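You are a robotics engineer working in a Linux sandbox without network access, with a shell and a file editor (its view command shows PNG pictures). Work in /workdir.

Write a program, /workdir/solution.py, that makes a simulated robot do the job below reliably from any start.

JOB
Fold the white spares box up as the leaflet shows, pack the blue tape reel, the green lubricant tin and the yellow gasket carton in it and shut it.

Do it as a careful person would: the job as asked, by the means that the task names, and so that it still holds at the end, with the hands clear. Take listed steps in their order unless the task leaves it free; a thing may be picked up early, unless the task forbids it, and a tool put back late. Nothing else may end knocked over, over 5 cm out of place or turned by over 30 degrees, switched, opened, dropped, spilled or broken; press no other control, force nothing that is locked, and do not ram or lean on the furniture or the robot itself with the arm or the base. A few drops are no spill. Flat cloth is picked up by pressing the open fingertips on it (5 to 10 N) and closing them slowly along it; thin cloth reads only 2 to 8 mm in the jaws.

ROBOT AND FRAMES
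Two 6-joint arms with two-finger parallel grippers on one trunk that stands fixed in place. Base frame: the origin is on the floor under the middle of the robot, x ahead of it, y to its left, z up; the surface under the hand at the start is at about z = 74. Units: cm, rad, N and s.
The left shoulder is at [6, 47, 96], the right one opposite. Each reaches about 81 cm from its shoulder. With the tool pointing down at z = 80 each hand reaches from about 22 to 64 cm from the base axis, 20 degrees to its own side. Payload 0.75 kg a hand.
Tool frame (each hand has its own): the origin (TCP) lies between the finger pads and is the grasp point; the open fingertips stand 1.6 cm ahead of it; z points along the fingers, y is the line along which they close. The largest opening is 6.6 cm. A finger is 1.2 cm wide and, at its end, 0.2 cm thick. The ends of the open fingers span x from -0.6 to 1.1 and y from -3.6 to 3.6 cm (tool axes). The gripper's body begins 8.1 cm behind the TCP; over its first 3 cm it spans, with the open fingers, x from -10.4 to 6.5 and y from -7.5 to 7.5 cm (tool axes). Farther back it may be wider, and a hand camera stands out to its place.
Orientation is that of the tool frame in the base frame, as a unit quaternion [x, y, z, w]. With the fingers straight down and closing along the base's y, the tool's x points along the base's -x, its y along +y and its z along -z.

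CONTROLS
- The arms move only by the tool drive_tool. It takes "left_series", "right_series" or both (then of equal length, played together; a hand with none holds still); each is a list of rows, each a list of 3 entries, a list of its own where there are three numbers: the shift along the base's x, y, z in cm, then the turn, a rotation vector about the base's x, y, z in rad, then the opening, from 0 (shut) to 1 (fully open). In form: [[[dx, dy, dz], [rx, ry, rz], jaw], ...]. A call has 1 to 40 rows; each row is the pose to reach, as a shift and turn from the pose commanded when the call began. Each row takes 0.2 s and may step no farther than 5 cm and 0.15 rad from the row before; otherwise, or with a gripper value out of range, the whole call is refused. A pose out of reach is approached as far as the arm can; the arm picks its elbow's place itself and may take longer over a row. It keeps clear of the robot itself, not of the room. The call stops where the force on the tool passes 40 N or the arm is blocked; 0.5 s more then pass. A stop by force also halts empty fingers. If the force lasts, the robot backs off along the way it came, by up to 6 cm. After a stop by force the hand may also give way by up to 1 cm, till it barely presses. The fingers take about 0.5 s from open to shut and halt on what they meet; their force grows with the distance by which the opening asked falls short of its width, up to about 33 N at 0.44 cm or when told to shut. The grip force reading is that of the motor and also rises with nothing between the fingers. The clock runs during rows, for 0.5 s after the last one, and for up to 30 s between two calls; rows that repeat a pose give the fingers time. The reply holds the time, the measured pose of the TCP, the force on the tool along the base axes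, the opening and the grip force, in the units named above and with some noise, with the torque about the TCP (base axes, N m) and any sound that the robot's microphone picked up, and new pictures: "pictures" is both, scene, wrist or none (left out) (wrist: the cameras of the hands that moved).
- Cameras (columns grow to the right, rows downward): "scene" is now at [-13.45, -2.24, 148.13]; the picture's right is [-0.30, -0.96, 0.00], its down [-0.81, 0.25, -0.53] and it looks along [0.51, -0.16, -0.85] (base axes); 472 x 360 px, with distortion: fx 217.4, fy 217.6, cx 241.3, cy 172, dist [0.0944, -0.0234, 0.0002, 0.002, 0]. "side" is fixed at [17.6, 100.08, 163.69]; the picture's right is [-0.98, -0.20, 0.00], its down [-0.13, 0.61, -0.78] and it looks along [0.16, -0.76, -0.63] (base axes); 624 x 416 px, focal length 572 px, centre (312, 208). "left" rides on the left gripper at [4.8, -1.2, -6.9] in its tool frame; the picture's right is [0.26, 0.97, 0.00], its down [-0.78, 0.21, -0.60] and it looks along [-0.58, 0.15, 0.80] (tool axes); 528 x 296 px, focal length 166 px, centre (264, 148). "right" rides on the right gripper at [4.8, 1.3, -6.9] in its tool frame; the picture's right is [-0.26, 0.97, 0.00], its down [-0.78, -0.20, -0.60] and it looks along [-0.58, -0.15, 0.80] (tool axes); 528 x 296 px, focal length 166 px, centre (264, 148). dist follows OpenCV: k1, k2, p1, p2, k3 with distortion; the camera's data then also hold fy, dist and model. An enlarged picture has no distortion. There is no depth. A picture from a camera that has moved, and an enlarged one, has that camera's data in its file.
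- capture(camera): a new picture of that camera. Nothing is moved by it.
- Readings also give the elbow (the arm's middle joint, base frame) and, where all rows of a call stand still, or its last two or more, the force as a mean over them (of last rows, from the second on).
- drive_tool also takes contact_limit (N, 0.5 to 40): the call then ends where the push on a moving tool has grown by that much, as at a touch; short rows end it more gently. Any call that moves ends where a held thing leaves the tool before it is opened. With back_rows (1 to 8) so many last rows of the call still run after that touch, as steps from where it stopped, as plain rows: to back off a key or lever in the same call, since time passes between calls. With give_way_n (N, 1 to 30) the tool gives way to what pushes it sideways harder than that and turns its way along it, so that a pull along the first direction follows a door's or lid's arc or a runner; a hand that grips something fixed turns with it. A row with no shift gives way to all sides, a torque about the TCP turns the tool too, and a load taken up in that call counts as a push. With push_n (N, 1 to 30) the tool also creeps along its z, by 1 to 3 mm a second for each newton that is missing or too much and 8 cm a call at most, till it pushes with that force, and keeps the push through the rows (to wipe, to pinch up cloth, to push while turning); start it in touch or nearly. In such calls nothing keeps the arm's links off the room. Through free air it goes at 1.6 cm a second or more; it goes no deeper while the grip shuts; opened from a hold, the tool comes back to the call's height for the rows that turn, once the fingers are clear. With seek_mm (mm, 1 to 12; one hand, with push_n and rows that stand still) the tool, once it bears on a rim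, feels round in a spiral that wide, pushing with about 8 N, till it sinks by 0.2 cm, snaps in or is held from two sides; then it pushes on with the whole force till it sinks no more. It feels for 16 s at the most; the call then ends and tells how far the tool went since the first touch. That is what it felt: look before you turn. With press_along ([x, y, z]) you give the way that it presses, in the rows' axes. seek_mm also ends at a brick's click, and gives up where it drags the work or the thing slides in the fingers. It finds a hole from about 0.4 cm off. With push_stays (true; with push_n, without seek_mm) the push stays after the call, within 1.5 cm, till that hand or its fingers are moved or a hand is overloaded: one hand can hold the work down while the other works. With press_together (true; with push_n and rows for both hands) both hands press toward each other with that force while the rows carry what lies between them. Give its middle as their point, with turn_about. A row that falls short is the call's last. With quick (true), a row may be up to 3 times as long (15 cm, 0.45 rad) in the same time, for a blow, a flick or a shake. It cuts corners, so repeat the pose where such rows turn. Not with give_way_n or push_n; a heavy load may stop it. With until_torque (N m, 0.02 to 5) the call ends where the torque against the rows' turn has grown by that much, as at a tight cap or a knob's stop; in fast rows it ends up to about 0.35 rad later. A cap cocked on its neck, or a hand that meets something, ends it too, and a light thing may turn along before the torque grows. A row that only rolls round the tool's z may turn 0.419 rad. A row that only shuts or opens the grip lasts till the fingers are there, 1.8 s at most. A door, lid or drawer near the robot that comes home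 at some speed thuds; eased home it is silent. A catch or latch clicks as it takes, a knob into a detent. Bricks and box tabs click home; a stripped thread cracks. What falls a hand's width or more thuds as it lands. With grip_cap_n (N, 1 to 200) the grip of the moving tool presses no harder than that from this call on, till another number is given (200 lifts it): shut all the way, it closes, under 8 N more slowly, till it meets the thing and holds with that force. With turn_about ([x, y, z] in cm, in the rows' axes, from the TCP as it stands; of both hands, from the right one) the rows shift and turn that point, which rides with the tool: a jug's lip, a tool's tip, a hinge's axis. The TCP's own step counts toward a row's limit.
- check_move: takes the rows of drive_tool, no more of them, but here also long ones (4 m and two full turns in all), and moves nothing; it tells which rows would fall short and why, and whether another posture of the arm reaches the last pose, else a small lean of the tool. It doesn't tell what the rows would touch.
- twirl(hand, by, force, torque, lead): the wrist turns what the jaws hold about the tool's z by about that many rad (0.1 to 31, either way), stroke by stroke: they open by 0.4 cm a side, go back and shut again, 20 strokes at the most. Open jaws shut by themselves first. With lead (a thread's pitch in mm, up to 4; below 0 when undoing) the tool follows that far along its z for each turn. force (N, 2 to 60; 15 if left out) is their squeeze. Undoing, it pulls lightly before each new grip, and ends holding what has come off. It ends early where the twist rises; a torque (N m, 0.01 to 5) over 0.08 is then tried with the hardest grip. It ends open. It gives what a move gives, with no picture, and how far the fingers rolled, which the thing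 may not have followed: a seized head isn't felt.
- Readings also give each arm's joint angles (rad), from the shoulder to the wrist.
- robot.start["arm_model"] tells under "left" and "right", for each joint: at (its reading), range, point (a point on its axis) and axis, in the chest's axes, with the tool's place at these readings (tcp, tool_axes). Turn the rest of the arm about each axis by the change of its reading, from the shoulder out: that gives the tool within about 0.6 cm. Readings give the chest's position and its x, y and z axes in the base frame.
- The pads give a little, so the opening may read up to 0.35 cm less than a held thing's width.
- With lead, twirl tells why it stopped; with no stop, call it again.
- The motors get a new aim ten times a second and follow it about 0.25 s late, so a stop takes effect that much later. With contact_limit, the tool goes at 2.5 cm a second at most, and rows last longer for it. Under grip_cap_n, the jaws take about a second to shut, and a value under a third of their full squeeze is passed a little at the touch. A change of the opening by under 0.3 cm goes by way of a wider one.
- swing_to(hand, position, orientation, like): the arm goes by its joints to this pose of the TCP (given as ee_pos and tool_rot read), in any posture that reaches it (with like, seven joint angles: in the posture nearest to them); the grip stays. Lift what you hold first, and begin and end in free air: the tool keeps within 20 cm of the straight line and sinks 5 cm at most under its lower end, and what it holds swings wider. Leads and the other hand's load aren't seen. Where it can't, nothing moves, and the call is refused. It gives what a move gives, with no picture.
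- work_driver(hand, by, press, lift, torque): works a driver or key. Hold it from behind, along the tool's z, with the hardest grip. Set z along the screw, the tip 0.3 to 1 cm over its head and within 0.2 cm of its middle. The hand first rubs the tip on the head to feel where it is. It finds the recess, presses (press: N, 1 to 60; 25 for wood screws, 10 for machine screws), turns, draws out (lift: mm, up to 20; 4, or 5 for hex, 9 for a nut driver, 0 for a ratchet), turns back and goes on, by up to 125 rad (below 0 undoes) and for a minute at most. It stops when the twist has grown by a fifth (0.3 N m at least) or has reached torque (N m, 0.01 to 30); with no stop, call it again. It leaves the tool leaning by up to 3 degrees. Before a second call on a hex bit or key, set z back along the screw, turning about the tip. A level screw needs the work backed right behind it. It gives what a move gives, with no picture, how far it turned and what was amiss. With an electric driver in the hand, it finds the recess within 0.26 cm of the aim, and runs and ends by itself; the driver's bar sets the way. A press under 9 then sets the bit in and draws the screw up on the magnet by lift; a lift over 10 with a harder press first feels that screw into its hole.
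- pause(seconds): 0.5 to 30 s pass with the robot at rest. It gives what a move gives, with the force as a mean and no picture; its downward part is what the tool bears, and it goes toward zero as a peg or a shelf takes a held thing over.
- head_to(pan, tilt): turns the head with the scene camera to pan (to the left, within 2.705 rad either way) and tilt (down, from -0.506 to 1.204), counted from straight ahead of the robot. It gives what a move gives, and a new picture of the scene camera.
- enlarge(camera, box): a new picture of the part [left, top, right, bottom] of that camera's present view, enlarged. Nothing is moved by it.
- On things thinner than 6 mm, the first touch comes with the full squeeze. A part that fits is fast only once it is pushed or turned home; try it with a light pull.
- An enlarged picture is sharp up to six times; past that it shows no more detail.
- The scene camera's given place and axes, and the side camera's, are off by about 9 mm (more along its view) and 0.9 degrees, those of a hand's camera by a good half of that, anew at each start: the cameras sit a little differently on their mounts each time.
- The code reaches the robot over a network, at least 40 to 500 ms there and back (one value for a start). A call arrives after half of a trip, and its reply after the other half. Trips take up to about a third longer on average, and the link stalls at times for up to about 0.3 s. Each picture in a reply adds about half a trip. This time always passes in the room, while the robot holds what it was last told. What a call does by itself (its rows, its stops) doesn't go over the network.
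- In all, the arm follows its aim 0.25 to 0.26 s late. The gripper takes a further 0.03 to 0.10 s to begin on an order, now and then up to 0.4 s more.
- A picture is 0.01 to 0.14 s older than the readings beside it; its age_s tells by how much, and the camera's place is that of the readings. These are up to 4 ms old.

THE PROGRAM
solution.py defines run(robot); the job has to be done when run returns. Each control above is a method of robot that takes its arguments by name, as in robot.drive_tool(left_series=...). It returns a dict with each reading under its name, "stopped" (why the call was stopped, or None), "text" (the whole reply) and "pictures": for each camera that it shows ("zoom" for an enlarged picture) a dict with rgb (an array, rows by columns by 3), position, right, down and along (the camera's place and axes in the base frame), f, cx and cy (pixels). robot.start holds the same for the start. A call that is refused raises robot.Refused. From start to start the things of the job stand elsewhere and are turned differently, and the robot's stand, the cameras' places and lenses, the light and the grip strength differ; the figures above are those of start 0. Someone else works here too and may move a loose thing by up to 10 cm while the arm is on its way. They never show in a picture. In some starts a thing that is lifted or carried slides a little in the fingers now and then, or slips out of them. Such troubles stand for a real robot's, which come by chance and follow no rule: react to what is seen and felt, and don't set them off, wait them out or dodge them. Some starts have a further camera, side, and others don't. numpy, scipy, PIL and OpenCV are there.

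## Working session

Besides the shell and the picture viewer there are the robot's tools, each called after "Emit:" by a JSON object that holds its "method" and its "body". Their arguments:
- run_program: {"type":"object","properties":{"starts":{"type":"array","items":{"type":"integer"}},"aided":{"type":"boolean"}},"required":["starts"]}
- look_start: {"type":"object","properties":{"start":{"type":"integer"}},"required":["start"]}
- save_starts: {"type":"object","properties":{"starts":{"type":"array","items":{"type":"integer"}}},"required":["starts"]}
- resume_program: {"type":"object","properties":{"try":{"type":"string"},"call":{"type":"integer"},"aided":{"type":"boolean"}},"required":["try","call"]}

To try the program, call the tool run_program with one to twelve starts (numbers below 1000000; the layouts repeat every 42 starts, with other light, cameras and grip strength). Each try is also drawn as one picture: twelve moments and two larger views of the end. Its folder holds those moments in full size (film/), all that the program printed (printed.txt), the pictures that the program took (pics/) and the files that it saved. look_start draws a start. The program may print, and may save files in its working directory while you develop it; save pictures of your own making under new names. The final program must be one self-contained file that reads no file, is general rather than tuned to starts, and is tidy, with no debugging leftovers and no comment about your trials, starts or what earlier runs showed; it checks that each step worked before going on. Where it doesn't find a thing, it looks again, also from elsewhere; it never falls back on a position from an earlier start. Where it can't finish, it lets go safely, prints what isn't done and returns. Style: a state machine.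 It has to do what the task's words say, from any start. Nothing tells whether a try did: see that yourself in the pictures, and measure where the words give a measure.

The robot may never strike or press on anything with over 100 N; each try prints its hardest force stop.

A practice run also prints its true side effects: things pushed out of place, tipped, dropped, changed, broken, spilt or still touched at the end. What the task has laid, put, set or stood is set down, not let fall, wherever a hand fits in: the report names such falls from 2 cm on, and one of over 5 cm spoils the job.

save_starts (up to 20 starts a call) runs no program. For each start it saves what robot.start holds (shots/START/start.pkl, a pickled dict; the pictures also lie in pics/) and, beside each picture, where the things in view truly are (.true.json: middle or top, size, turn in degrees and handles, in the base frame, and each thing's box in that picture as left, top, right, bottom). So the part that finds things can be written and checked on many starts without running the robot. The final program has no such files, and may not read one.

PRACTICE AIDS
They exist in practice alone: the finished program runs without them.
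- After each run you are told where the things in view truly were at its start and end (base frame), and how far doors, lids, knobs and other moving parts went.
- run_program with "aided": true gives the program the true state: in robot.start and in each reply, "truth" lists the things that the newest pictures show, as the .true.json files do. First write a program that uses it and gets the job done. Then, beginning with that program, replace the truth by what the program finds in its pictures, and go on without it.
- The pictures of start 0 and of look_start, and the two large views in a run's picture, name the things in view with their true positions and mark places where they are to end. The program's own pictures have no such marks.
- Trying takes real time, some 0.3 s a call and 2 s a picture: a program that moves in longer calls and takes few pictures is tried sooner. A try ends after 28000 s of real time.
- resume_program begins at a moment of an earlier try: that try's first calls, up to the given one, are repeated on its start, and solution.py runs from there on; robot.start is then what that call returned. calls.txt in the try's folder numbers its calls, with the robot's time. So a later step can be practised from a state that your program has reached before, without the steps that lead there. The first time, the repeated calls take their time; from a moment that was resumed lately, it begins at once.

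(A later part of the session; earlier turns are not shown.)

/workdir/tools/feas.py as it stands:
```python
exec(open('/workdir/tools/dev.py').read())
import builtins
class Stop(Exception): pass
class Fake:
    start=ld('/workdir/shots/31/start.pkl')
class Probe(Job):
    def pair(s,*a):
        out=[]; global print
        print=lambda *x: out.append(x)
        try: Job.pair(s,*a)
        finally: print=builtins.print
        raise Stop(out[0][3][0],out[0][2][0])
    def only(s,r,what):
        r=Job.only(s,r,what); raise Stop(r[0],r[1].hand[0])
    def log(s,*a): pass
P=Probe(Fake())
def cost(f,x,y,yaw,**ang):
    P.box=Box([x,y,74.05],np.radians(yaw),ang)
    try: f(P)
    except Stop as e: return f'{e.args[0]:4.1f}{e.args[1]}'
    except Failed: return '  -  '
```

```bash
cd /workdir; ls; wc -l src/*.py; cat build.sh; cat /tmp/t.py; cat /tmp/e.py
```

```text
build.sh
cache
pics
runs
shots
solution.py
src
start0
tools
  216 src/arm.py
   42 src/base0.py
  172 src/calib.py
   72 src/dbg.py
   33 src/exp0.py
   35 src/find.py
   17 src/geom0.py
   44 src/head.py
   27 src/kin0.py
  486 src/steps.py
  293 src/vision.py
  180 src/work.py
 1617 total
#!/bin/bash
# build.sh [experiment file]
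cd /workdir
cat src/head.py src/vision.py src/arm.py src/find.py src/calib.py src/work.py src/steps.py > solution.py
if [ -n "$1" ]; then cat src/dbg.py "$@" >> solution.py; fi
python3 -c "import ast;ast.parse(open('/workdir/solution.py').read())"
exec(open('/workdir/tools/feas.py').read())
A=dict(sideL=90,sideR=90,earBL=88,earBR=88,earFL=90,earFR=90,front=89.5,top=81,inner=98,back=42,flap=55,wingL=100,wingR=100)
for yaw in (-20,-5):
    print(yaw,[[cost(lambda p:p.shut(),x,y,yaw,**A) for y in (2,)] for x in (31,35,39)])
def run(robot):
    b=begin(robot,'tuck0'); rig=b.rig; L,Rr=b.left,b.right; robot=b.robot
    for a in (L,Rr): rig.anchor(a)
    b.quiet=True
    b.watch=('wingL','wingR'); b.look()
    def go(): b.carry(np.array([24,7.5]),np.radians(-69)); b.look()
    b.fold_on_lid(TUCK); b.look()
    go()
    for f in WINGS:
        for i in range(8):
            a=b.box.angles[f.name]
            if a>85: break
            try: b.lift(f,(0,)) if a<8 else b.fold_on_lid(f)
            except Failed as e: print(e); go()
            b.look()
    for i in range(2):
        if b.box.angles['tilt']>5 or b.box.yaw<-0.2: b.carry(np.array([35,2.0]),np.radians(-5),0); b.look()
    b.quiet=False; b.watch=('back','lid','flap')
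    mark(b,'down')
    b.shut(); b.look(); mark(b,'shut')
    rig.take(robot.pause(seconds=20)); b.look()
```

```bash
cd /workdir; cat src/steps.py
```

```text
# ---------------------------------------------------------------- the folds
PIN_FORCE, PINCH_FORCE, HOLD_FORCE = 24.0, 15.0, 20.0
FEED = 0.22                      # the share of a crease's force that is pushed with before it is felt
CREASE_STIFFNESS = 0.035        # N cm for each degree of spring and each cm of crease


def spring(angle, rest=0.0):
    """By how many degrees a crease springs back from this angle."""
    return float(np.clip(angle - rest, 0, 7.6 + 0.39 * angle))


class Flap:
    """A panel to fold: the middle of its crease, the way out from there, its length and width, and its parent's normal."""

    def __init__(self, name, crease, out, length, width, up=UP):
        self.name, self.out, self.length, self.width, self.up = name, out, length, width, up
        self.crease, self.along = np.array([*crease, CARD / 2][:3]), np.cross(up, out)

    def normal(self, angle):
        """The way in which its outer face is pushed to fold it."""
        return self.up * np.cos(np.radians(angle)) - self.out * np.sin(np.radians(angle))

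    def face(self, angle, radius, offset=0.0, off=0.0):
        """A point of its outer face, or `off` that face."""
        return self.crease + offset * self.along + radius * self.normal(angle - 90) - (CARD / 2 + off) * self.normal(angle)

    def angle_at(self, point, off=0.0):
        """The angle at which the point lies so far off its outer face."""
        x, y = (point - self.crease) @ self.out, (point - self.crease) @ self.up
        return (np.degrees(np.arctan2(y, x) + np.arcsin(min((CARD / 2 + off) / np.hypot(x, y), 1))) + 90) % 360 - 90

    def push(self, angle, rest, radius):
        return self.normal(angle) * spring(angle, rest) * CREASE_STIFFNESS * self.width / radius


SIDES = [Flap('sideL', (-9.15, 0), -U, 4.37, 11.1), Flap('sideR', (9.15, 0), U, 4.37, 11.1)]
WINGS = [Flap('wingL', (-8.7, 16.7), -U, 3.55, 9.5), Flap('wingR', (8.7, 16.7), U, 3.55, 9.5)]
FRONT = Flap('inner', (0, -10.86), -V, 4.06, 17.6)
TUCK = Flap('flap', (0, 21.0), V, 3.45, 16.4)


def on_front(wall, top, inner, radius):
    """A point of the inner panel's outer face, with the front's three creases at these angles."""
    return folded({'front': wall, 'top': top, 'inner': inner}, 'inner', 0, -10.88 - radius, 0)


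def pressing(slope, force):
    return force * FRONT.normal(slope)


class Job(Bench):
    def approach(self, arm, pose, width, back, near=0.9):
        """Brings the hand from afar to a pose, by way of the one `back`."""
        self.travel(arm, arm.posture(*self.pose(*back)), width)
        self.go(arm, (pose[0] + near * unit(back[0] - pose[0]), pose[1]), step=2)
        self.rig.settle(arm)
        self.go(arm, pose)

    def lift(self, flap, offsets=(0, 2, -2)):
        """Bends a flap that lies flat up a little: one finger pins the card, the other grips the flap's edge and rises."""
        opening = min(flap.length + 2.5, OPENING)
        tilt, top = -np.degrees(0.39 / opening), 30
        options = []
        for offset in offsets:
            pin = flap.crease + offset * flap.along - (opening - flap.length - 0.6) * flap.out + CARD / 2 * UP
            for arm, side, sway in product((self.left, self.right), (1, -1), (0, 7, -7)):
                first, last = (finger_at(pin, straddle(flap.out, t, side, sway), -side, w) for t, w in ((tilt, opening), (top, opening - 1)))
                options.append((0.1 * abs(offset) + 0.5 * abs(sway), arm, [raised(first, 6), first, last], (pin, side, sway)))
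        cost, arm, poses, (pin, side, sway), _ = self.only(self.rank(options, self.box.outline()), 'lift the ' + flap.name)
        print('   lift', flap.name, arm.hand, round(cost, 1), pin, side, sway)

        def pivot(moves, asked, **options):
            return self.trace(arm, [finger_at(pin, straddle(flap.out, t, side, sway), -side, w) for t, w in moves], asked, **options)

        self.park(self.other(arm))
        self.approach(arm, poses[1], opening, poses[0])
        self.bear(arm, -PIN_FORCE * UP); self.log(arm)
        for _ in range(4):
            drop = (self.tip(arm, -side) - self.tip(arm, side))[2]
            if 0.28 < drop < 0.39:
                break
            tilt += np.clip((drop - 0.33) * 14, -2.5, 2.5)
            pivot([(tilt, opening)], opening)
        self.log(arm); self.rig.grip(arm, 0, hold=0, grip_cap_n=PINCH_FORCE); self.log(arm)
        pin[:2], arm.pushing = self.tip(arm, -side)[:2], -side
        pivot([(t, arm.width) for t in np.linspace(tilt, 0, 10)], 0); self.log(arm)
        for tilt, less in ((8, 0), (19, 0), (top, 4)):
            arm.push = self.box.R @ ((less - PIN_FORCE) * UP)
            pivot([(tilt, arm.width - 0.05)], 0, step=0.6); self.log(arm); self.peek(flap.crease, 8)
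            if arm.width < flap.length - 0.6:
                break
        self.rig.anchor(arm)
        pin[:2] = self.tip(arm, -side)[:2]
        pivot([(tilt, w) for w in np.linspace(arm.width, OPENING, 4)[1:]], np.linspace(arm.width, OPENING, 4)[1:], pushes=-4 * UP)
        self.leave(arm)

    def only(self, ranked, what):
        if not ranked:
            raise Failed(f'no hand can reach to {what}')
        return ranked[0]

    def pair(self, options, width, holds_of, card, what, together=None):
        """The best way to work with one hand while the other one holds the card down on one of the places."""
        holds, solved, best = {}, {}, (TOO_DEAR,)
        for cost, arm, poses, choice, path in self.rank(options, card, 6):
            other, order = self.other(arm), poses[:together]
            if other not in holds:
                holds[other] = holds_of(other, card)
            for number, (hold_cost, hold, opening, finger) in enumerate(holds[other]):
                if cost + hold_cost > best[0]:
                    break
                least = 2.0 - 0.5 * np.log(best[0] - cost - hold_cost)
                tight = next((i for i, pose in enumerate(order) if hand_gap(pose, width, hold[1], opening) < least), None)
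                if tight is not None:
                    order.insert(0, order.pop(tight))
                    continue
                if (other, number) not in solved:
                    solved[other, number] = self.arm_cost(other, hold)
                more, postures = solved[other, number]
                if cost + hold_cost + more < best[0]:
                    gap = min(self.arm_gap(arm, q, width, postures[1], opening) for q in path[:together])
                    total = cost + hold_cost + more + np.exp((2.0 - gap) / 0.5)
                    if total < best[0]:
                        best = (total, arm, poses, choice, (hold, opening, finger), cost, hold_cost + more, gap)
        if len(best) == 1:
            raise Failed(f'the two hands cannot reach to {what}')
        print('   pair', what, best[1].hand, np.round([best[0], *best[5:]], 1), np.round(best[3], 2), 'hold', best[4][0][1][0], best[4][0][1][1][:, 2], best[4][1])
        return best[1:5]

    def holds_on(self, places):
        return lambda arm, card: self.holds(arm, places, card)

    def holds(self, arm, places, card):
        """The ways to set both fingertips down side by side around one of the places: (cost, poses, opening)."""
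        options, standing = [], card[card[:, 2] > self.box.origin[2] + 0.9]
        for cost, place in places:
            reach = self.box.R.T @ unit((self.box.world(place) - arm.points[0]) * [1, 1, 0])
            for slant, swing, side in product((10, 22, 32, 42), np.linspace(-1.2, 1.2, 7), (1, -1)):
                toward = turn(UP * swing) @ reach
                pose = (place + 0.15 * UP, axes(lean(slant, toward), side * toward))
                for width in (5.0, 3.0, 1.0):
                    if block_gap(standing, self.pose(*pose), finger_blocks(width)) > 0.6:
                        options.append((cost + (slant / 45) ** 2 + 0.4 * (5 - width) + self.hand_cost([pose], card),
                                        [back_off(raised(pose, 3), 4), pose], width, 0))
                        break
        return sorted(options, key=lambda o: o[0])

    def hold(self, arm, poses, width, finger, against):
        """Presses the card onto the table, and a little against the way in which it will be pushed."""
        self.approach(arm, poses[1], width, poses[0])
        self.bear(arm, -HOLD_FORCE * UP - against, finger)

    def sweep(self, arm, flap, end, R, radius, offset=0.0, finger=0, width=OPENING, stride=16):
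        """Pushes a panel round its crease, each stride from where the fingertip has got to; returns the angle reached."""
        def off(angle):
            return 0.0 if finger else 0.55 * abs(flap.normal(angle) @ R[:, 0]) + 0.2 * abs(flap.normal(angle) @ R[:, 1])

        rest, arm.pushing, share = self.box.angles[flap.name], finger, FEED
        angle = flap.angle_at(self.tip(arm, finger))
        for _ in range(40):
            tip = self.tip(arm, finger)
            out = np.linalg.norm(np.cross(tip - flap.crease, flap.along))
            print(f'[{flap.angle_at(tip, off(angle)):.0f} r{out:.1f} {share:.1f}]', end='')
            if out > flap.length + 0.3:
                break
            gain, angle = flap.angle_at(tip, off(angle)) - angle, flap.angle_at(tip, off(angle))
            if angle > end - 3:
                self.rig.take(self.robot.pause(seconds=5)); self.log(arm); self.peek(flap.crease)
                break
            share = np.clip(share + 0.006 * (0.8 * (aim - angle + gain) - gain), 0.1, 1.6) if _ else share
            aim = angle + np.clip(0.6 * (end - angle), 5, stride)
            self.rig.anchor(arm)
            if self.trace(arm, [finger_at(flap.face(aim, radius, offset, off(aim)), R, finger, width)], width, share * flap.push(aim, rest, radius)):
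                break
        self.rig.anchor(arm)
        back = [finger_at(flap.face(a, radius, offset, off(a)), R, finger, width) for a in np.linspace(angle, 0.5 * angle, 5)[1:]]
        if out < flap.length + 0.3:
            self.trace(arm, back, pushes=np.outer([0.5, 0.2, 0, 0], share * flap.push(angle, rest, radius)), step=1.5)
        return angle

    def fold(self, flap, angle, places, width=OPENING, offsets=(0, 2, -2)):
        """Scoops a lifted flap up with one finger and pushes it over to this angle."""
        start, slant, radius = self.box.angles[flap.name], 45, flap.length - 1.1

        def stroke(offset, side, swing):
            R = straddle(flap.out, -slant, side, 0, swing)
            points = [flap.face(a, flap.length, offset) + 1.1 * R[:, 2] for a in np.linspace(min(start, 90 - slant), 90 - slant, 4)]
            points[0][2] = max(points[0][2], 0.3)
            entry = np.r_[(flap.face(min(start, 90 - slant), flap.length, offset) + flap.out)[:2], points[0][2]]
            return ([finger_at(p, R, side) for p in [entry + 5 * UP, entry] + points]
                    + [finger_at(flap.face(a, radius, offset), R, side, width) for a in (90, angle)])

        options = [(0.1 * abs(offset) + (swing / 20) ** 2, arm, [stroke(offset, side, swing)[i] for i in (0, 1, 5, 6, 7)], (offset, side, swing))
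                   for offset, arm, side, swing in product(offsets, (self.left, self.right), (1, -1), (0, 15, -15, 30, -30))]
        card = np.vstack([self.box.outline(**{flap.name: a}) for a in (start, 90, angle)])
        arm, _, (offset, side, swing), hold = self.pair(options, width, self.holds_on(places), card, 'fold the ' + flap.name)
        other, poses = self.other(arm), stroke(offset, side, swing)
        self.park(arm)
        self.hold(other, *hold, -3 * flap.out)
        self.approach(arm, poses[1], OPENING, poses[0])
        arm.pushing = side
        self.trace(arm, poses[2:6], pushes=FEED * np.array([flap.push(a, start, radius) for a in np.linspace(start, 90 - slant, 4)]))
        self.sweep(arm, flap, angle, poses[0][1], radius, offset, side, width)
        self.leave(arm)
        self.leave(other)

    def fold_on_lid(self, flap):
        """Folds a wing or the tuck flap flat onto the lid, which lies on the table."""
        inward, along = ((5, 7, 9), (-3, 0, 3)) if flap is TUCK else ((5, 8, 11), (-2, 1))
        places = [(0.1 * abs(d - 6), flap.crease - d * flap.out + a * flap.along + CARD / 2 * UP) for d in inward for a in along]
        self.fold(flap, 85 if flap is TUCK else 160, places, offsets=(0, 2, -2) if flap is TUCK else (0,))

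    def fold_ear(self, name, angle):
        """Grips an ear of a standing side from above and twists it round its crease."""
        su, sv = (1 if name[-1] == 'R' else -1), (1 if name[-2] == 'B' else -1)
        side, start = PANELS[name][0], self.box.angles[name]

        def grasp(wall, ear, finger, tilt):
            F, t = panel_frames({side: wall, name: ear})[name]
            z = F @ [-su * np.cos(tilt), np.sin(tilt), 0]
            return F @ [su * 11.5, sv * (9.45 - 0.25 * sv), CARD / 2] + t, np.c_[np.cross(finger * F[:, 2], z), finger * F[:, 2], z]

        def stroke(wall, finger, tilt, count):
            first = grasp(self.box.angles[side], start, finger, tilt)
            return [back_off(first, 5), first] + [grasp(wall, a, finger, tilt) for a in np.linspace(start, angle, count + 1)[1:]]

        options = [(4 * tilt ** 2 + abs(wall - 88) / 8, arm, stroke(wall, finger, tilt, 4), (wall, finger, tilt))
                   for arm, wall, finger, tilt in product((self.left, self.right), (76, 82, 88), (1, -1), (0, 0.25, -0.25))]
        places = [(0.03 * (6 + su * u), np.array([u, v, CARD])) for u in (-su * 5, -su * 2.5, 0) for v in (-3, 0, 3)]
        arm, _, choice, hold = self.pair(options, 2.5, self.holds_on(places), self.box.outline(), 'fold the ' + name)
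        other, poses = self.other(arm), stroke(*choice, 12)
        self.park(arm)
        self.hold(other, *hold, 0 * U)
        self.approach(arm, poses[1], 2.5, poses[0], near=3)
        self.rig.grip(arm, 0, grip_cap_n=200)
        for part in (poses[2:6], poses[6:10], poses[10:]):
            self.rig.anchor(arm)
            self.trace(arm, part)
        self.rig.take(self.robot.pause(seconds=4)); self.peek()
        self.rig.anchor(arm)
        self.trace(arm, poses[-2:7:-1] + [grasp(self.box.angles[side], angle / 2, *choice[1:])], step=1.5)
        self.rig.grip(arm, 2.0)
        self.leave(arm)
        self.leave(other)

    def stroke(self, out, stops, holds, offsets, what, keys, sways=(0, 8, -8, 16, -16), last=None, against=3):
        """Leads one hand through stops in the plane across a crease, while the other one holds the card."""
        def pose(stop, offset, side, sway):
            finger, place, slant, width, _ = stop
            return finger_at(place + offset * np.cross(UP, out), straddle(out, -slant, side, sway), finger * side, width)

        options = [(0.1 * abs(offset) + (sway / 15) ** 2, arm, [pose(stops[i], offset, side, sway) for i in (0, 1, *keys, -1)], (offset, side, sway))
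                   for offset, arm, side, sway in product(offsets, (self.left, self.right), (1, -1), sways)]
        arm, poses, choice, hold = self.pair(options, stops[keys[-1]][3], holds, self.box.outline(), what, -1)
< truncated line 257 >
        self.park(arm)
        self.hold(other, *hold, -against * out)
        was = self.tip(other, hold[2])
        self.approach(arm, poses[1], stops[1][3], poses[0])
        self.rig.grip(arm, stops[1][3], grip_cap_n=200)
        for stop in stops[2:last]:
            self.box.origin[:2] += (self.box.R @ (self.tip(other, hold[2]) - was))[:2]
            self.rig.anchor(arm)
            arm.pushing = stop[0] * side
            if self.trace(arm, [pose(stop, *choice)], stop[3], stop[4]):
                raise Failed(f'it took too much force to {what}')
            print(np.array(stop[1][1:]).round(1), self.tip(arm, -side)[1:].round(1), self.tip(arm, side)[1:].round(1), (self.box.R.T @ arm.force).round(), end=''); self.peek((0, -6, 3), 12)
        return arm, lambda stop: pose(stop, *choice)

    def crease_front(self):
        """Scoops the front wall up against a finger of the holding hand and bends its inner panel over."""
        def holds(arm, card):
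            options = []
            for u, tilt, side, sway in product((0, 1.2, -1.2), (30, 36, 42), (1, -1), (0, 10, -10, 20, -20)):
                pose = finger_at(np.array([u, -5.25, CARD + 0.1]), straddle(-V, tilt, side, sway), -side, 2.8)
                options.append((0.1 * abs(tilt - 36) + (sway / 15) ** 2 + self.hand_cost([pose], card), [back_off(raised(pose, 3), 4), pose], 2.8, -side))
            return sorted(options, key=lambda o: o[0])

        edge = folded(self.box.angles, 'inner', 0, -14.92, 0)
        low = edge * [1, 1, 0] + max(0.45, edge[2] - 1.2) * UP
        stops = [(1, place, 45, OPENING, 0 * V) for place in (low - V + 6 * UP, low - V, low + 0.9 * V)]
        stops += [(1, on_front(wall, top, 20, radius), 45, width, pressing(wall + top + 20, force))
                  for wall, top, radius, width, force in ((5, 5, 2.7, OPENING, 1), (20, 10, 1.8, OPENING, 2), (42, 12, 1.0, 4.8, 3), (45, 30, 1.1, 4.8, 6),
                                                          (45, 50, 1.3, 4.8, 6), (45, 68, 1.6, 4.8, 5))]
        stops += [(1, on_front(30, 25, 15, 2.7), 45, OPENING, 0 * V)]
        arm, _ = self.stroke(-V, stops, holds, (4, -4, 5.5, -5.5), 'crease the front wall', (5, 8))
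        self.leave(arm)
        self.leave(self.other(arm))

    def roll(self):
        """Pushes the front wall up, rolls its inner panel over the ears and pinches the two together."""
        def on_wall(angle, radius):
            return folded({'front': angle}, 'front', 0, -5.91 - radius, 0)

        wall = self.box.angles['front']
        low = on_wall(wall, 3.4) * [1, 1, 0] + max(0.4, on_wall(wall, 3.4)[2] - 0.5) * UP
        entry = low - 3 * V
        stops = [(1, place, 45, OPENING, 0 * V) for place in (entry + 6 * UP - 3 * V, entry, low)]
        stops += [(1, on_wall(angle, 3.3), 45, OPENING, pressing(angle, 2)) for angle in (max(wall, 35), 60, 84)]
        stops += [(1, on_wall(45, 3.0), 45, OPENING, 0 * V), (1, np.array([0, -17.5, 2.0]), 45, OPENING, 0 * V)]
        top, inner = self.box.angles['top'], self.box.angles['inner']
        first = on_front(46, top, inner, 2.6)
        stops += [(-1, first - 2 * V, 50, 4.2, 0 * V), (-1, first, 50, 4.2, V)]
        stops += [(-1, on_front(*angles, 2.6), 50, 4.2, pressing(sum(angles), 3)) for angles in ((58, 38, 20), (70, 48, 28))]
        for angles, radius, height, down in (((80, 60, 35), 2.6, 2.6, 3), ((84, 85, 35), 2.8, 2.2, 4), ((87, 95, 48), 3.2, 1.8, 5)):
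            place = on_front(*angles, radius)
            span = place - on_wall(angles[0], height)
            stops.append((-1, place, max(10, np.degrees(np.arctan2(span[2], span[1]))), np.linalg.norm(span), np.array([0, 0.5, -down])))
        stops += [(-1, np.array([0, v, w]), slant, width, -down * UP) for v, w, slant, width, down in
                  ((-3.4, 1.45, 0, 2.65, 3), (-3.5, 1.2, -18, 3.5, 3), (-5.1, 1.6, -18, 1.9, 6))]
        places = [(0.6 * v + 0.3 * abs(u + 3), np.array([u, v, CARD])) for u in (-3, -1.5, 0) for v in (1, 2.2, 3.4)]
        arm, pose = self.stroke(-V, stops, self.holds_on(places), (-3,), 'roll the front wall', (5, 14, 12), (0, -6, 6), 15)
        self.rig.anchor(arm)
        self.rig.follow(arm, [arm.goal], push=np.zeros(3))
        self.leave(self.other(arm), 10)
        for stop in stops[15:17]:
            self.rig.anchor(arm)
            self.trace(arm, [pose(stop)], stop[3], stop[4], hold=1); self.log(arm); self.peek((0, -6, 3), 12)
        self.bear(arm, -6 * UP)
        self.rig.grip(arm, 0, hold=12, grip_cap_n=200); self.log(arm); self.peek((0, -6, 3), 12)
        self.rig.anchor(arm)
        self.bear(arm, -15 * UP, hold=2)
        clicks = self.rig.clicks
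        for force in (14, 9, 6):
            self.rig.grip(arm, 0, hold=3, grip_cap_n=force); self.log(arm); self.peek((0, -6, 3), 12)
            if self.rig.clicks > clicks:
                break
        self.rig.anchor(arm)
        self.rig.follow(arm, [arm.goal], push=np.zeros(3), width=OPENING, hold=2)
        self.leave(arm)

    def shut(self):
        """One hand pushes the lid over and backs the box; the other holds the front wall, then tucks the flap in behind it."""
        def holds(arm, card):
            options = []
            for slant, swing, side in product((36, 44), (0, 0.25, -0.25), (1, -1)):
                toward = turn(UP * swing) @ V
                pose = (np.array([0, -5.2, 4.9]), axes(lean(slant, toward), side * toward))
                options.append((10 * swing ** 2 + self.hand_cost([pose], card), [back_off(raised(pose, 3), 4), pose], 0, 0))
            return sorted(options, key=lambda o: o[0])

        def pushing(back, lid, radius, force, width=0.0, off=0.0):
            normal = turn(U * np.radians(back + lid)) @ UP
            return -1, folded({'back': back, 'lid': lid}, 'lid', 0, 10.22 + radius, -off), 42, width, force * normal - 0.4 * force * UP * (back == 90)

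        def backing(lid, gap=0.0):
            rise = np.radians(90 - lid)
            return -1, np.array([0, 1.25 + gap, 4.45 + (4.66 - gap) * np.tan(rise) + CARD / 2 / np.cos(rise)]), 42, OPENING, -1.0 * V - 2.0 * UP

        def tucking(lid, angle, radius, off=0.0):
            F = turn(U * np.radians(90 + lid))
            flap = Flap('flap', folded({'back': 90, 'lid': lid}, 'lid', 0, 21.0), F @ V, TUCK.length, TUCK.width, F @ UP)
            off += 0.5 * abs(flap.normal(angle) @ R[:, 0])
            return (flap.face(angle, radius, 0, off), R), FEED * flap.push(angle, rest, radius)

        back, lid, rest = (self.box.angles[name] for name in ('back', 'lid', 'flap'))
        first = pushing(back, lid, 8.8, 0, 0, 1.8)
        stops = [(-1, first[1] + 5 * unit(V + UP), *first[2:]), first, pushing(max(back, 62), lid, 9, 0.5, 0, 0.3), pushing(78, lid, 9, 1)]
        stops += [pushing(90, max(angle, lid), *more) for angle, *more in ((3, 9, 1.5), (12, 8.5, 2), (22, 8, 2, 2), (35, 7.5, 2, 5))]
        stops += [backing(50, 0.5), backing(58), backing(68)]
        arm, pose = self.stroke(V, stops, holds, (0,), 'shut the lid', (4, 8), (0, 8, -8), last=9, against=3)
        other = self.other(arm)
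        R = self.box.R.T @ other.forward(other.goal)[1]
        self.rig.anchor(other)
        self.go(other, (self.tip(other) + 0.6 * UP - 0.3 * V, None), (np.array([0, -10.5, 8.0]), R), push=np.zeros(3))
        for stop in stops[9:]:
            self.rig.anchor(arm)
            self.trace(arm, [pose(stop)], stop[3], stop[4]); self.log(arm); self.peek((0, 0, 3), 14)
        self.go(other, tucking(68, rest, 2.9, 2.5)[0], tucking(68, rest, 2.9, 0.6)[0])
        self.rig.settle(other)
        was = self.tip(arm)[1]
        for lid, angle, radius in ((68, (2 * rest + 90) / 3, 2.8), (68, (rest + 180) / 3, 2.7), (68, 92, 2.6), (68, 102, 2.5), (68, 102, 2.5), (72, 102, 2.4), (76, 100, 2.1)):
            self.box.origin += self.box.R @ V * max(0, self.tip(arm)[1] - was)
            self.rig.anchor(other)
            self.rig.anchor(arm)
            place, push = tucking(lid, angle, radius)
            self.together((other, place, push), (arm, pose(backing(lid)), backing(lid)[4])); self.log(arm); self.log(other); self.peek((0, 0, 3), 14)
        self.rig.anchor(other)
        self.go(other, (self.tip(other) - 2 * V + 0.3 * UP, None), push=np.zeros(3)); self.peek((0, 0, 3), 14)
        for lid in (82, 87, 91, 91):
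            self.rig.anchor(arm)
            self.trace(arm, [pose(backing(lid, 0.2))], OPENING, -4 * UP); self.log(arm); self.peek((0, 0, 3), 14)
        self.leave(other)
        self.leave(arm)

    def wall_grasps(self):
        """The ways to grip a standing wall over its top edge: (cost, pose with the tray flat on the table)."""
        for (name, su), v, finger, tilt in product((('sideL', -1), ('sideR', 1)), (2.5, 0, -2), (1, -1), (0, 0.3, -0.3, 0.55, -0.55)):
            if self.box.angles[name] > 55 and self.box.angles['front'] < 85:
                F, t = panel_frames({name: self.box.angles[name]})[name]
                z = F @ [-su * np.cos(tilt), np.sin(tilt), 0]
                yield (0.15 * abs(v - 2.5) + 2 * tilt ** 2,
                       (F @ [su * 11.2, v, CARD / 2] + t, np.c_[np.cross(finger * F[:, 2], z), finger * F[:, 2], z]))
        if self.box.angles['front'] > 85:
            for u, finger, sway in product((0, 4, -4), (1, -1), (0, 15, -15, 30, -30)):
                yield 0.1 * abs(u) + (sway / 25) ** 2, (np.array([u, -5.58, 2.0]), straddle(V, 0, finger, sway))

    def held_at(self, grasp, place, yaw, tilt, ahead=0.0, height=0.0):
        """Where a grasp on the tray is with the box at this place, turn and tilt; the hand may tilt `ahead` of it."""
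        F, t = panel_frames({'tilt': tilt})['base']
        there = Box([*place, self.box.origin[2] + height], yaw)
        return self.box.local(there.world(F @ grasp[0] + t)), self.box.R.T @ there.R @ turn(-U * np.radians(tilt + ahead)) @ grasp[1]

    def take_wall(self, ways, what, grasps=None):
        """Grips a wall so that the box can be led along one of the ways: (cost, [(place, turn, tilt), ...])."""
        now = (self.box.origin[:2], self.box.yaw, self.box.angles['tilt'])
        options = [(cost + more, arm, [back_off(self.held_at(grasp, *now), 5)] + [self.held_at(grasp, *state) for state in [now] + way], (grasp, way))
                   for (cost, grasp), arm, (more, way) in product(grasps or self.wall_grasps(), (self.left, self.right), ways)]
        cost, arm, poses, (grasp, way), _ = self.only(self.rank(options, np.zeros((1, 3))), what)
        print('   ', what, arm.hand, round(cost, 1), grasp[0], grasp[1][:, 2], way[-1])
        self.park(self.other(arm))
        self.approach(arm, poses[1], 3.0, poses[0], near=3)
        self.rig.grip(arm, 0, grip_cap_n=200)
        return arm, grasp, way

    def let_go(self, arm, grasp, tilt):
        """Takes the box's place from the hand that holds it, and leaves it."""
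        self.rig.settle(arm, 0.2, 2); self.log(arm)
        F, t = panel_frames({'tilt': tilt})['base']
        across = arm.R @ grasp[1].T @ U
        self.box.R = turn(UP * np.arctan2(across[1], across[0]))
        self.box.origin[:2] = (arm.tip - self.box.R @ (F @ grasp[0] + t))[:2]
        self.box.angles['tilt'] = tilt
        self.rig.grip(arm, 4.0)
        self.rig.move(arm, (arm.tip - 4.5 * arm.R[:, 2], None), step=2, push=np.zeros(3))

    def carry(self, place, yaw, tilt=None):
        """Takes the box by a wall and slides it toward this place, turn and tilt, as far as one grip allows."""
        was = np.r_[self.box.origin[:2], self.box.yaw, self.box.angles['tilt']]
        change = np.r_[place, yaw, was[3] if tilt is None else tilt] - was
        change[2] = (change[2] + np.pi) % (2 * np.pi) - np.pi

        def state(part):
            at = was + part * change
            return at[:2], at[2], was[3] + min(1.0, 2 * part) * change[3]

        arm, grasp, way = self.take_wall([(12 * (1 - part), [state(part / 2), state(part)]) for part in (1, 0.75, 0.5)], 'carry the box')
        part = np.linalg.norm(np.r_[way[-1][0], way[-1][1]] - was[:3]) / max(np.linalg.norm(change[:3]), 1e-6) or 1.0
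        self.go(arm, *[self.held_at(grasp, *state(p), height=0.5) for p in np.linspace(0, part, 9)], self.held_at(grasp, *way[-1]), step=1.5)
        self.let_go(arm, grasp, way[-1][2])

    def raise_back(self, spot, after):
        """Tips the tray over its back crease till the back wall is square to it; the box then rests on its lid."""
        grasps = [g for g in self.wall_grasps() if g[1][0][1] < -5]
        way = [(*spot, 0), (*spot, 43, 17), (*spot, 70, 20), (*spot, 92, -2), (*spot, 50), (*after, 50)]
        arm, grasp, _ = self.take_wall([(0, way)], 'tip the box', grasps)
        self.go(arm, self.held_at(grasp, *spot, 0, height=0.3), step=1.5)
        for tilt, ahead, down, on in ((18, 12, 0, 0), (38, 20, 1, 0), (58, 28, 3, 0), (72, 18, 9, 2), (86, 4, 10, 2)):
            self.rig.anchor(arm)
            self.go(arm, self.held_at(grasp, *spot, tilt, ahead), push=turn(UP * spot[1]) @ (on * V - down * UP), step=1.5)
            self.log(arm); self.peek((0, 8, 4))
        for _ in range(5):
            if arm.width < 1.0:
                break
            self.rig.anchor(arm)
            self.rig.move(arm, (arm.tip + turn(UP * spot[1]) @ V, self.pose(*self.held_at(grasp, *spot, 90))[1])); self.log(arm); self.peek((0, 8, 4))
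        self.rig.take(self.robot.pause(seconds=4))
        self.rig.anchor(arm)
        self.go(arm, self.held_at(grasp, *spot, 75, 8), push=np.zeros(3), step=1.5)
        self.go(arm, self.held_at(grasp, *spot, 50), self.held_at(grasp, *after, 50), step=1.5)
        self.box.angles['back'] = 50
        self.let_go(arm, grasp, 50)

    def drag(self, to):
        """Slides the blank, pressing on its base, so that its middle comes to this place."""
        way = self.box.R.T @ np.r_[to - self.box.origin[:2], 0]
        options = []
        for arm, u, slant, roll in product((self.left, self.right), (0, 4, -4), (0, 12, 24), np.radians(np.arange(0, 360, 45))):
            place = np.array([u, 3, CARD + 0.1])
            reach = self.box.R.T @ unit((self.box.world(place) - arm.points[0]) * [1, 1, 0])
            pose = (place, axes(lean(slant, reach), turn(UP * roll) @ reach))
            options.append((0.3 * abs(u) + (slant / 20) ** 2, arm, [raised(pose, 6), pose, (place + way, pose[1])], None))
        _, arm, poses, _, _ = self.only(self.rank(options, self.box.outline()), 'slide the blank')
        self.park(self.other(arm))
        self.approach(arm, poses[1], 0, poses[0])
        self.rig.bear(arm, -12 * UP); self.log(arm)
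        way = self.box.R @ way
        goal = arm.tip + way
        for _ in range(20):
            left = (goal - arm.tip) * [1, 1, 0]
            if left @ unit(way) < 0.8:
                break
            self.rig.move(arm, (arm.tip + left * min(1, 4 / np.linalg.norm(left)), None), step=0.8, push=3 * unit(way) - 12 * UP)
        self.leave(arm)
```

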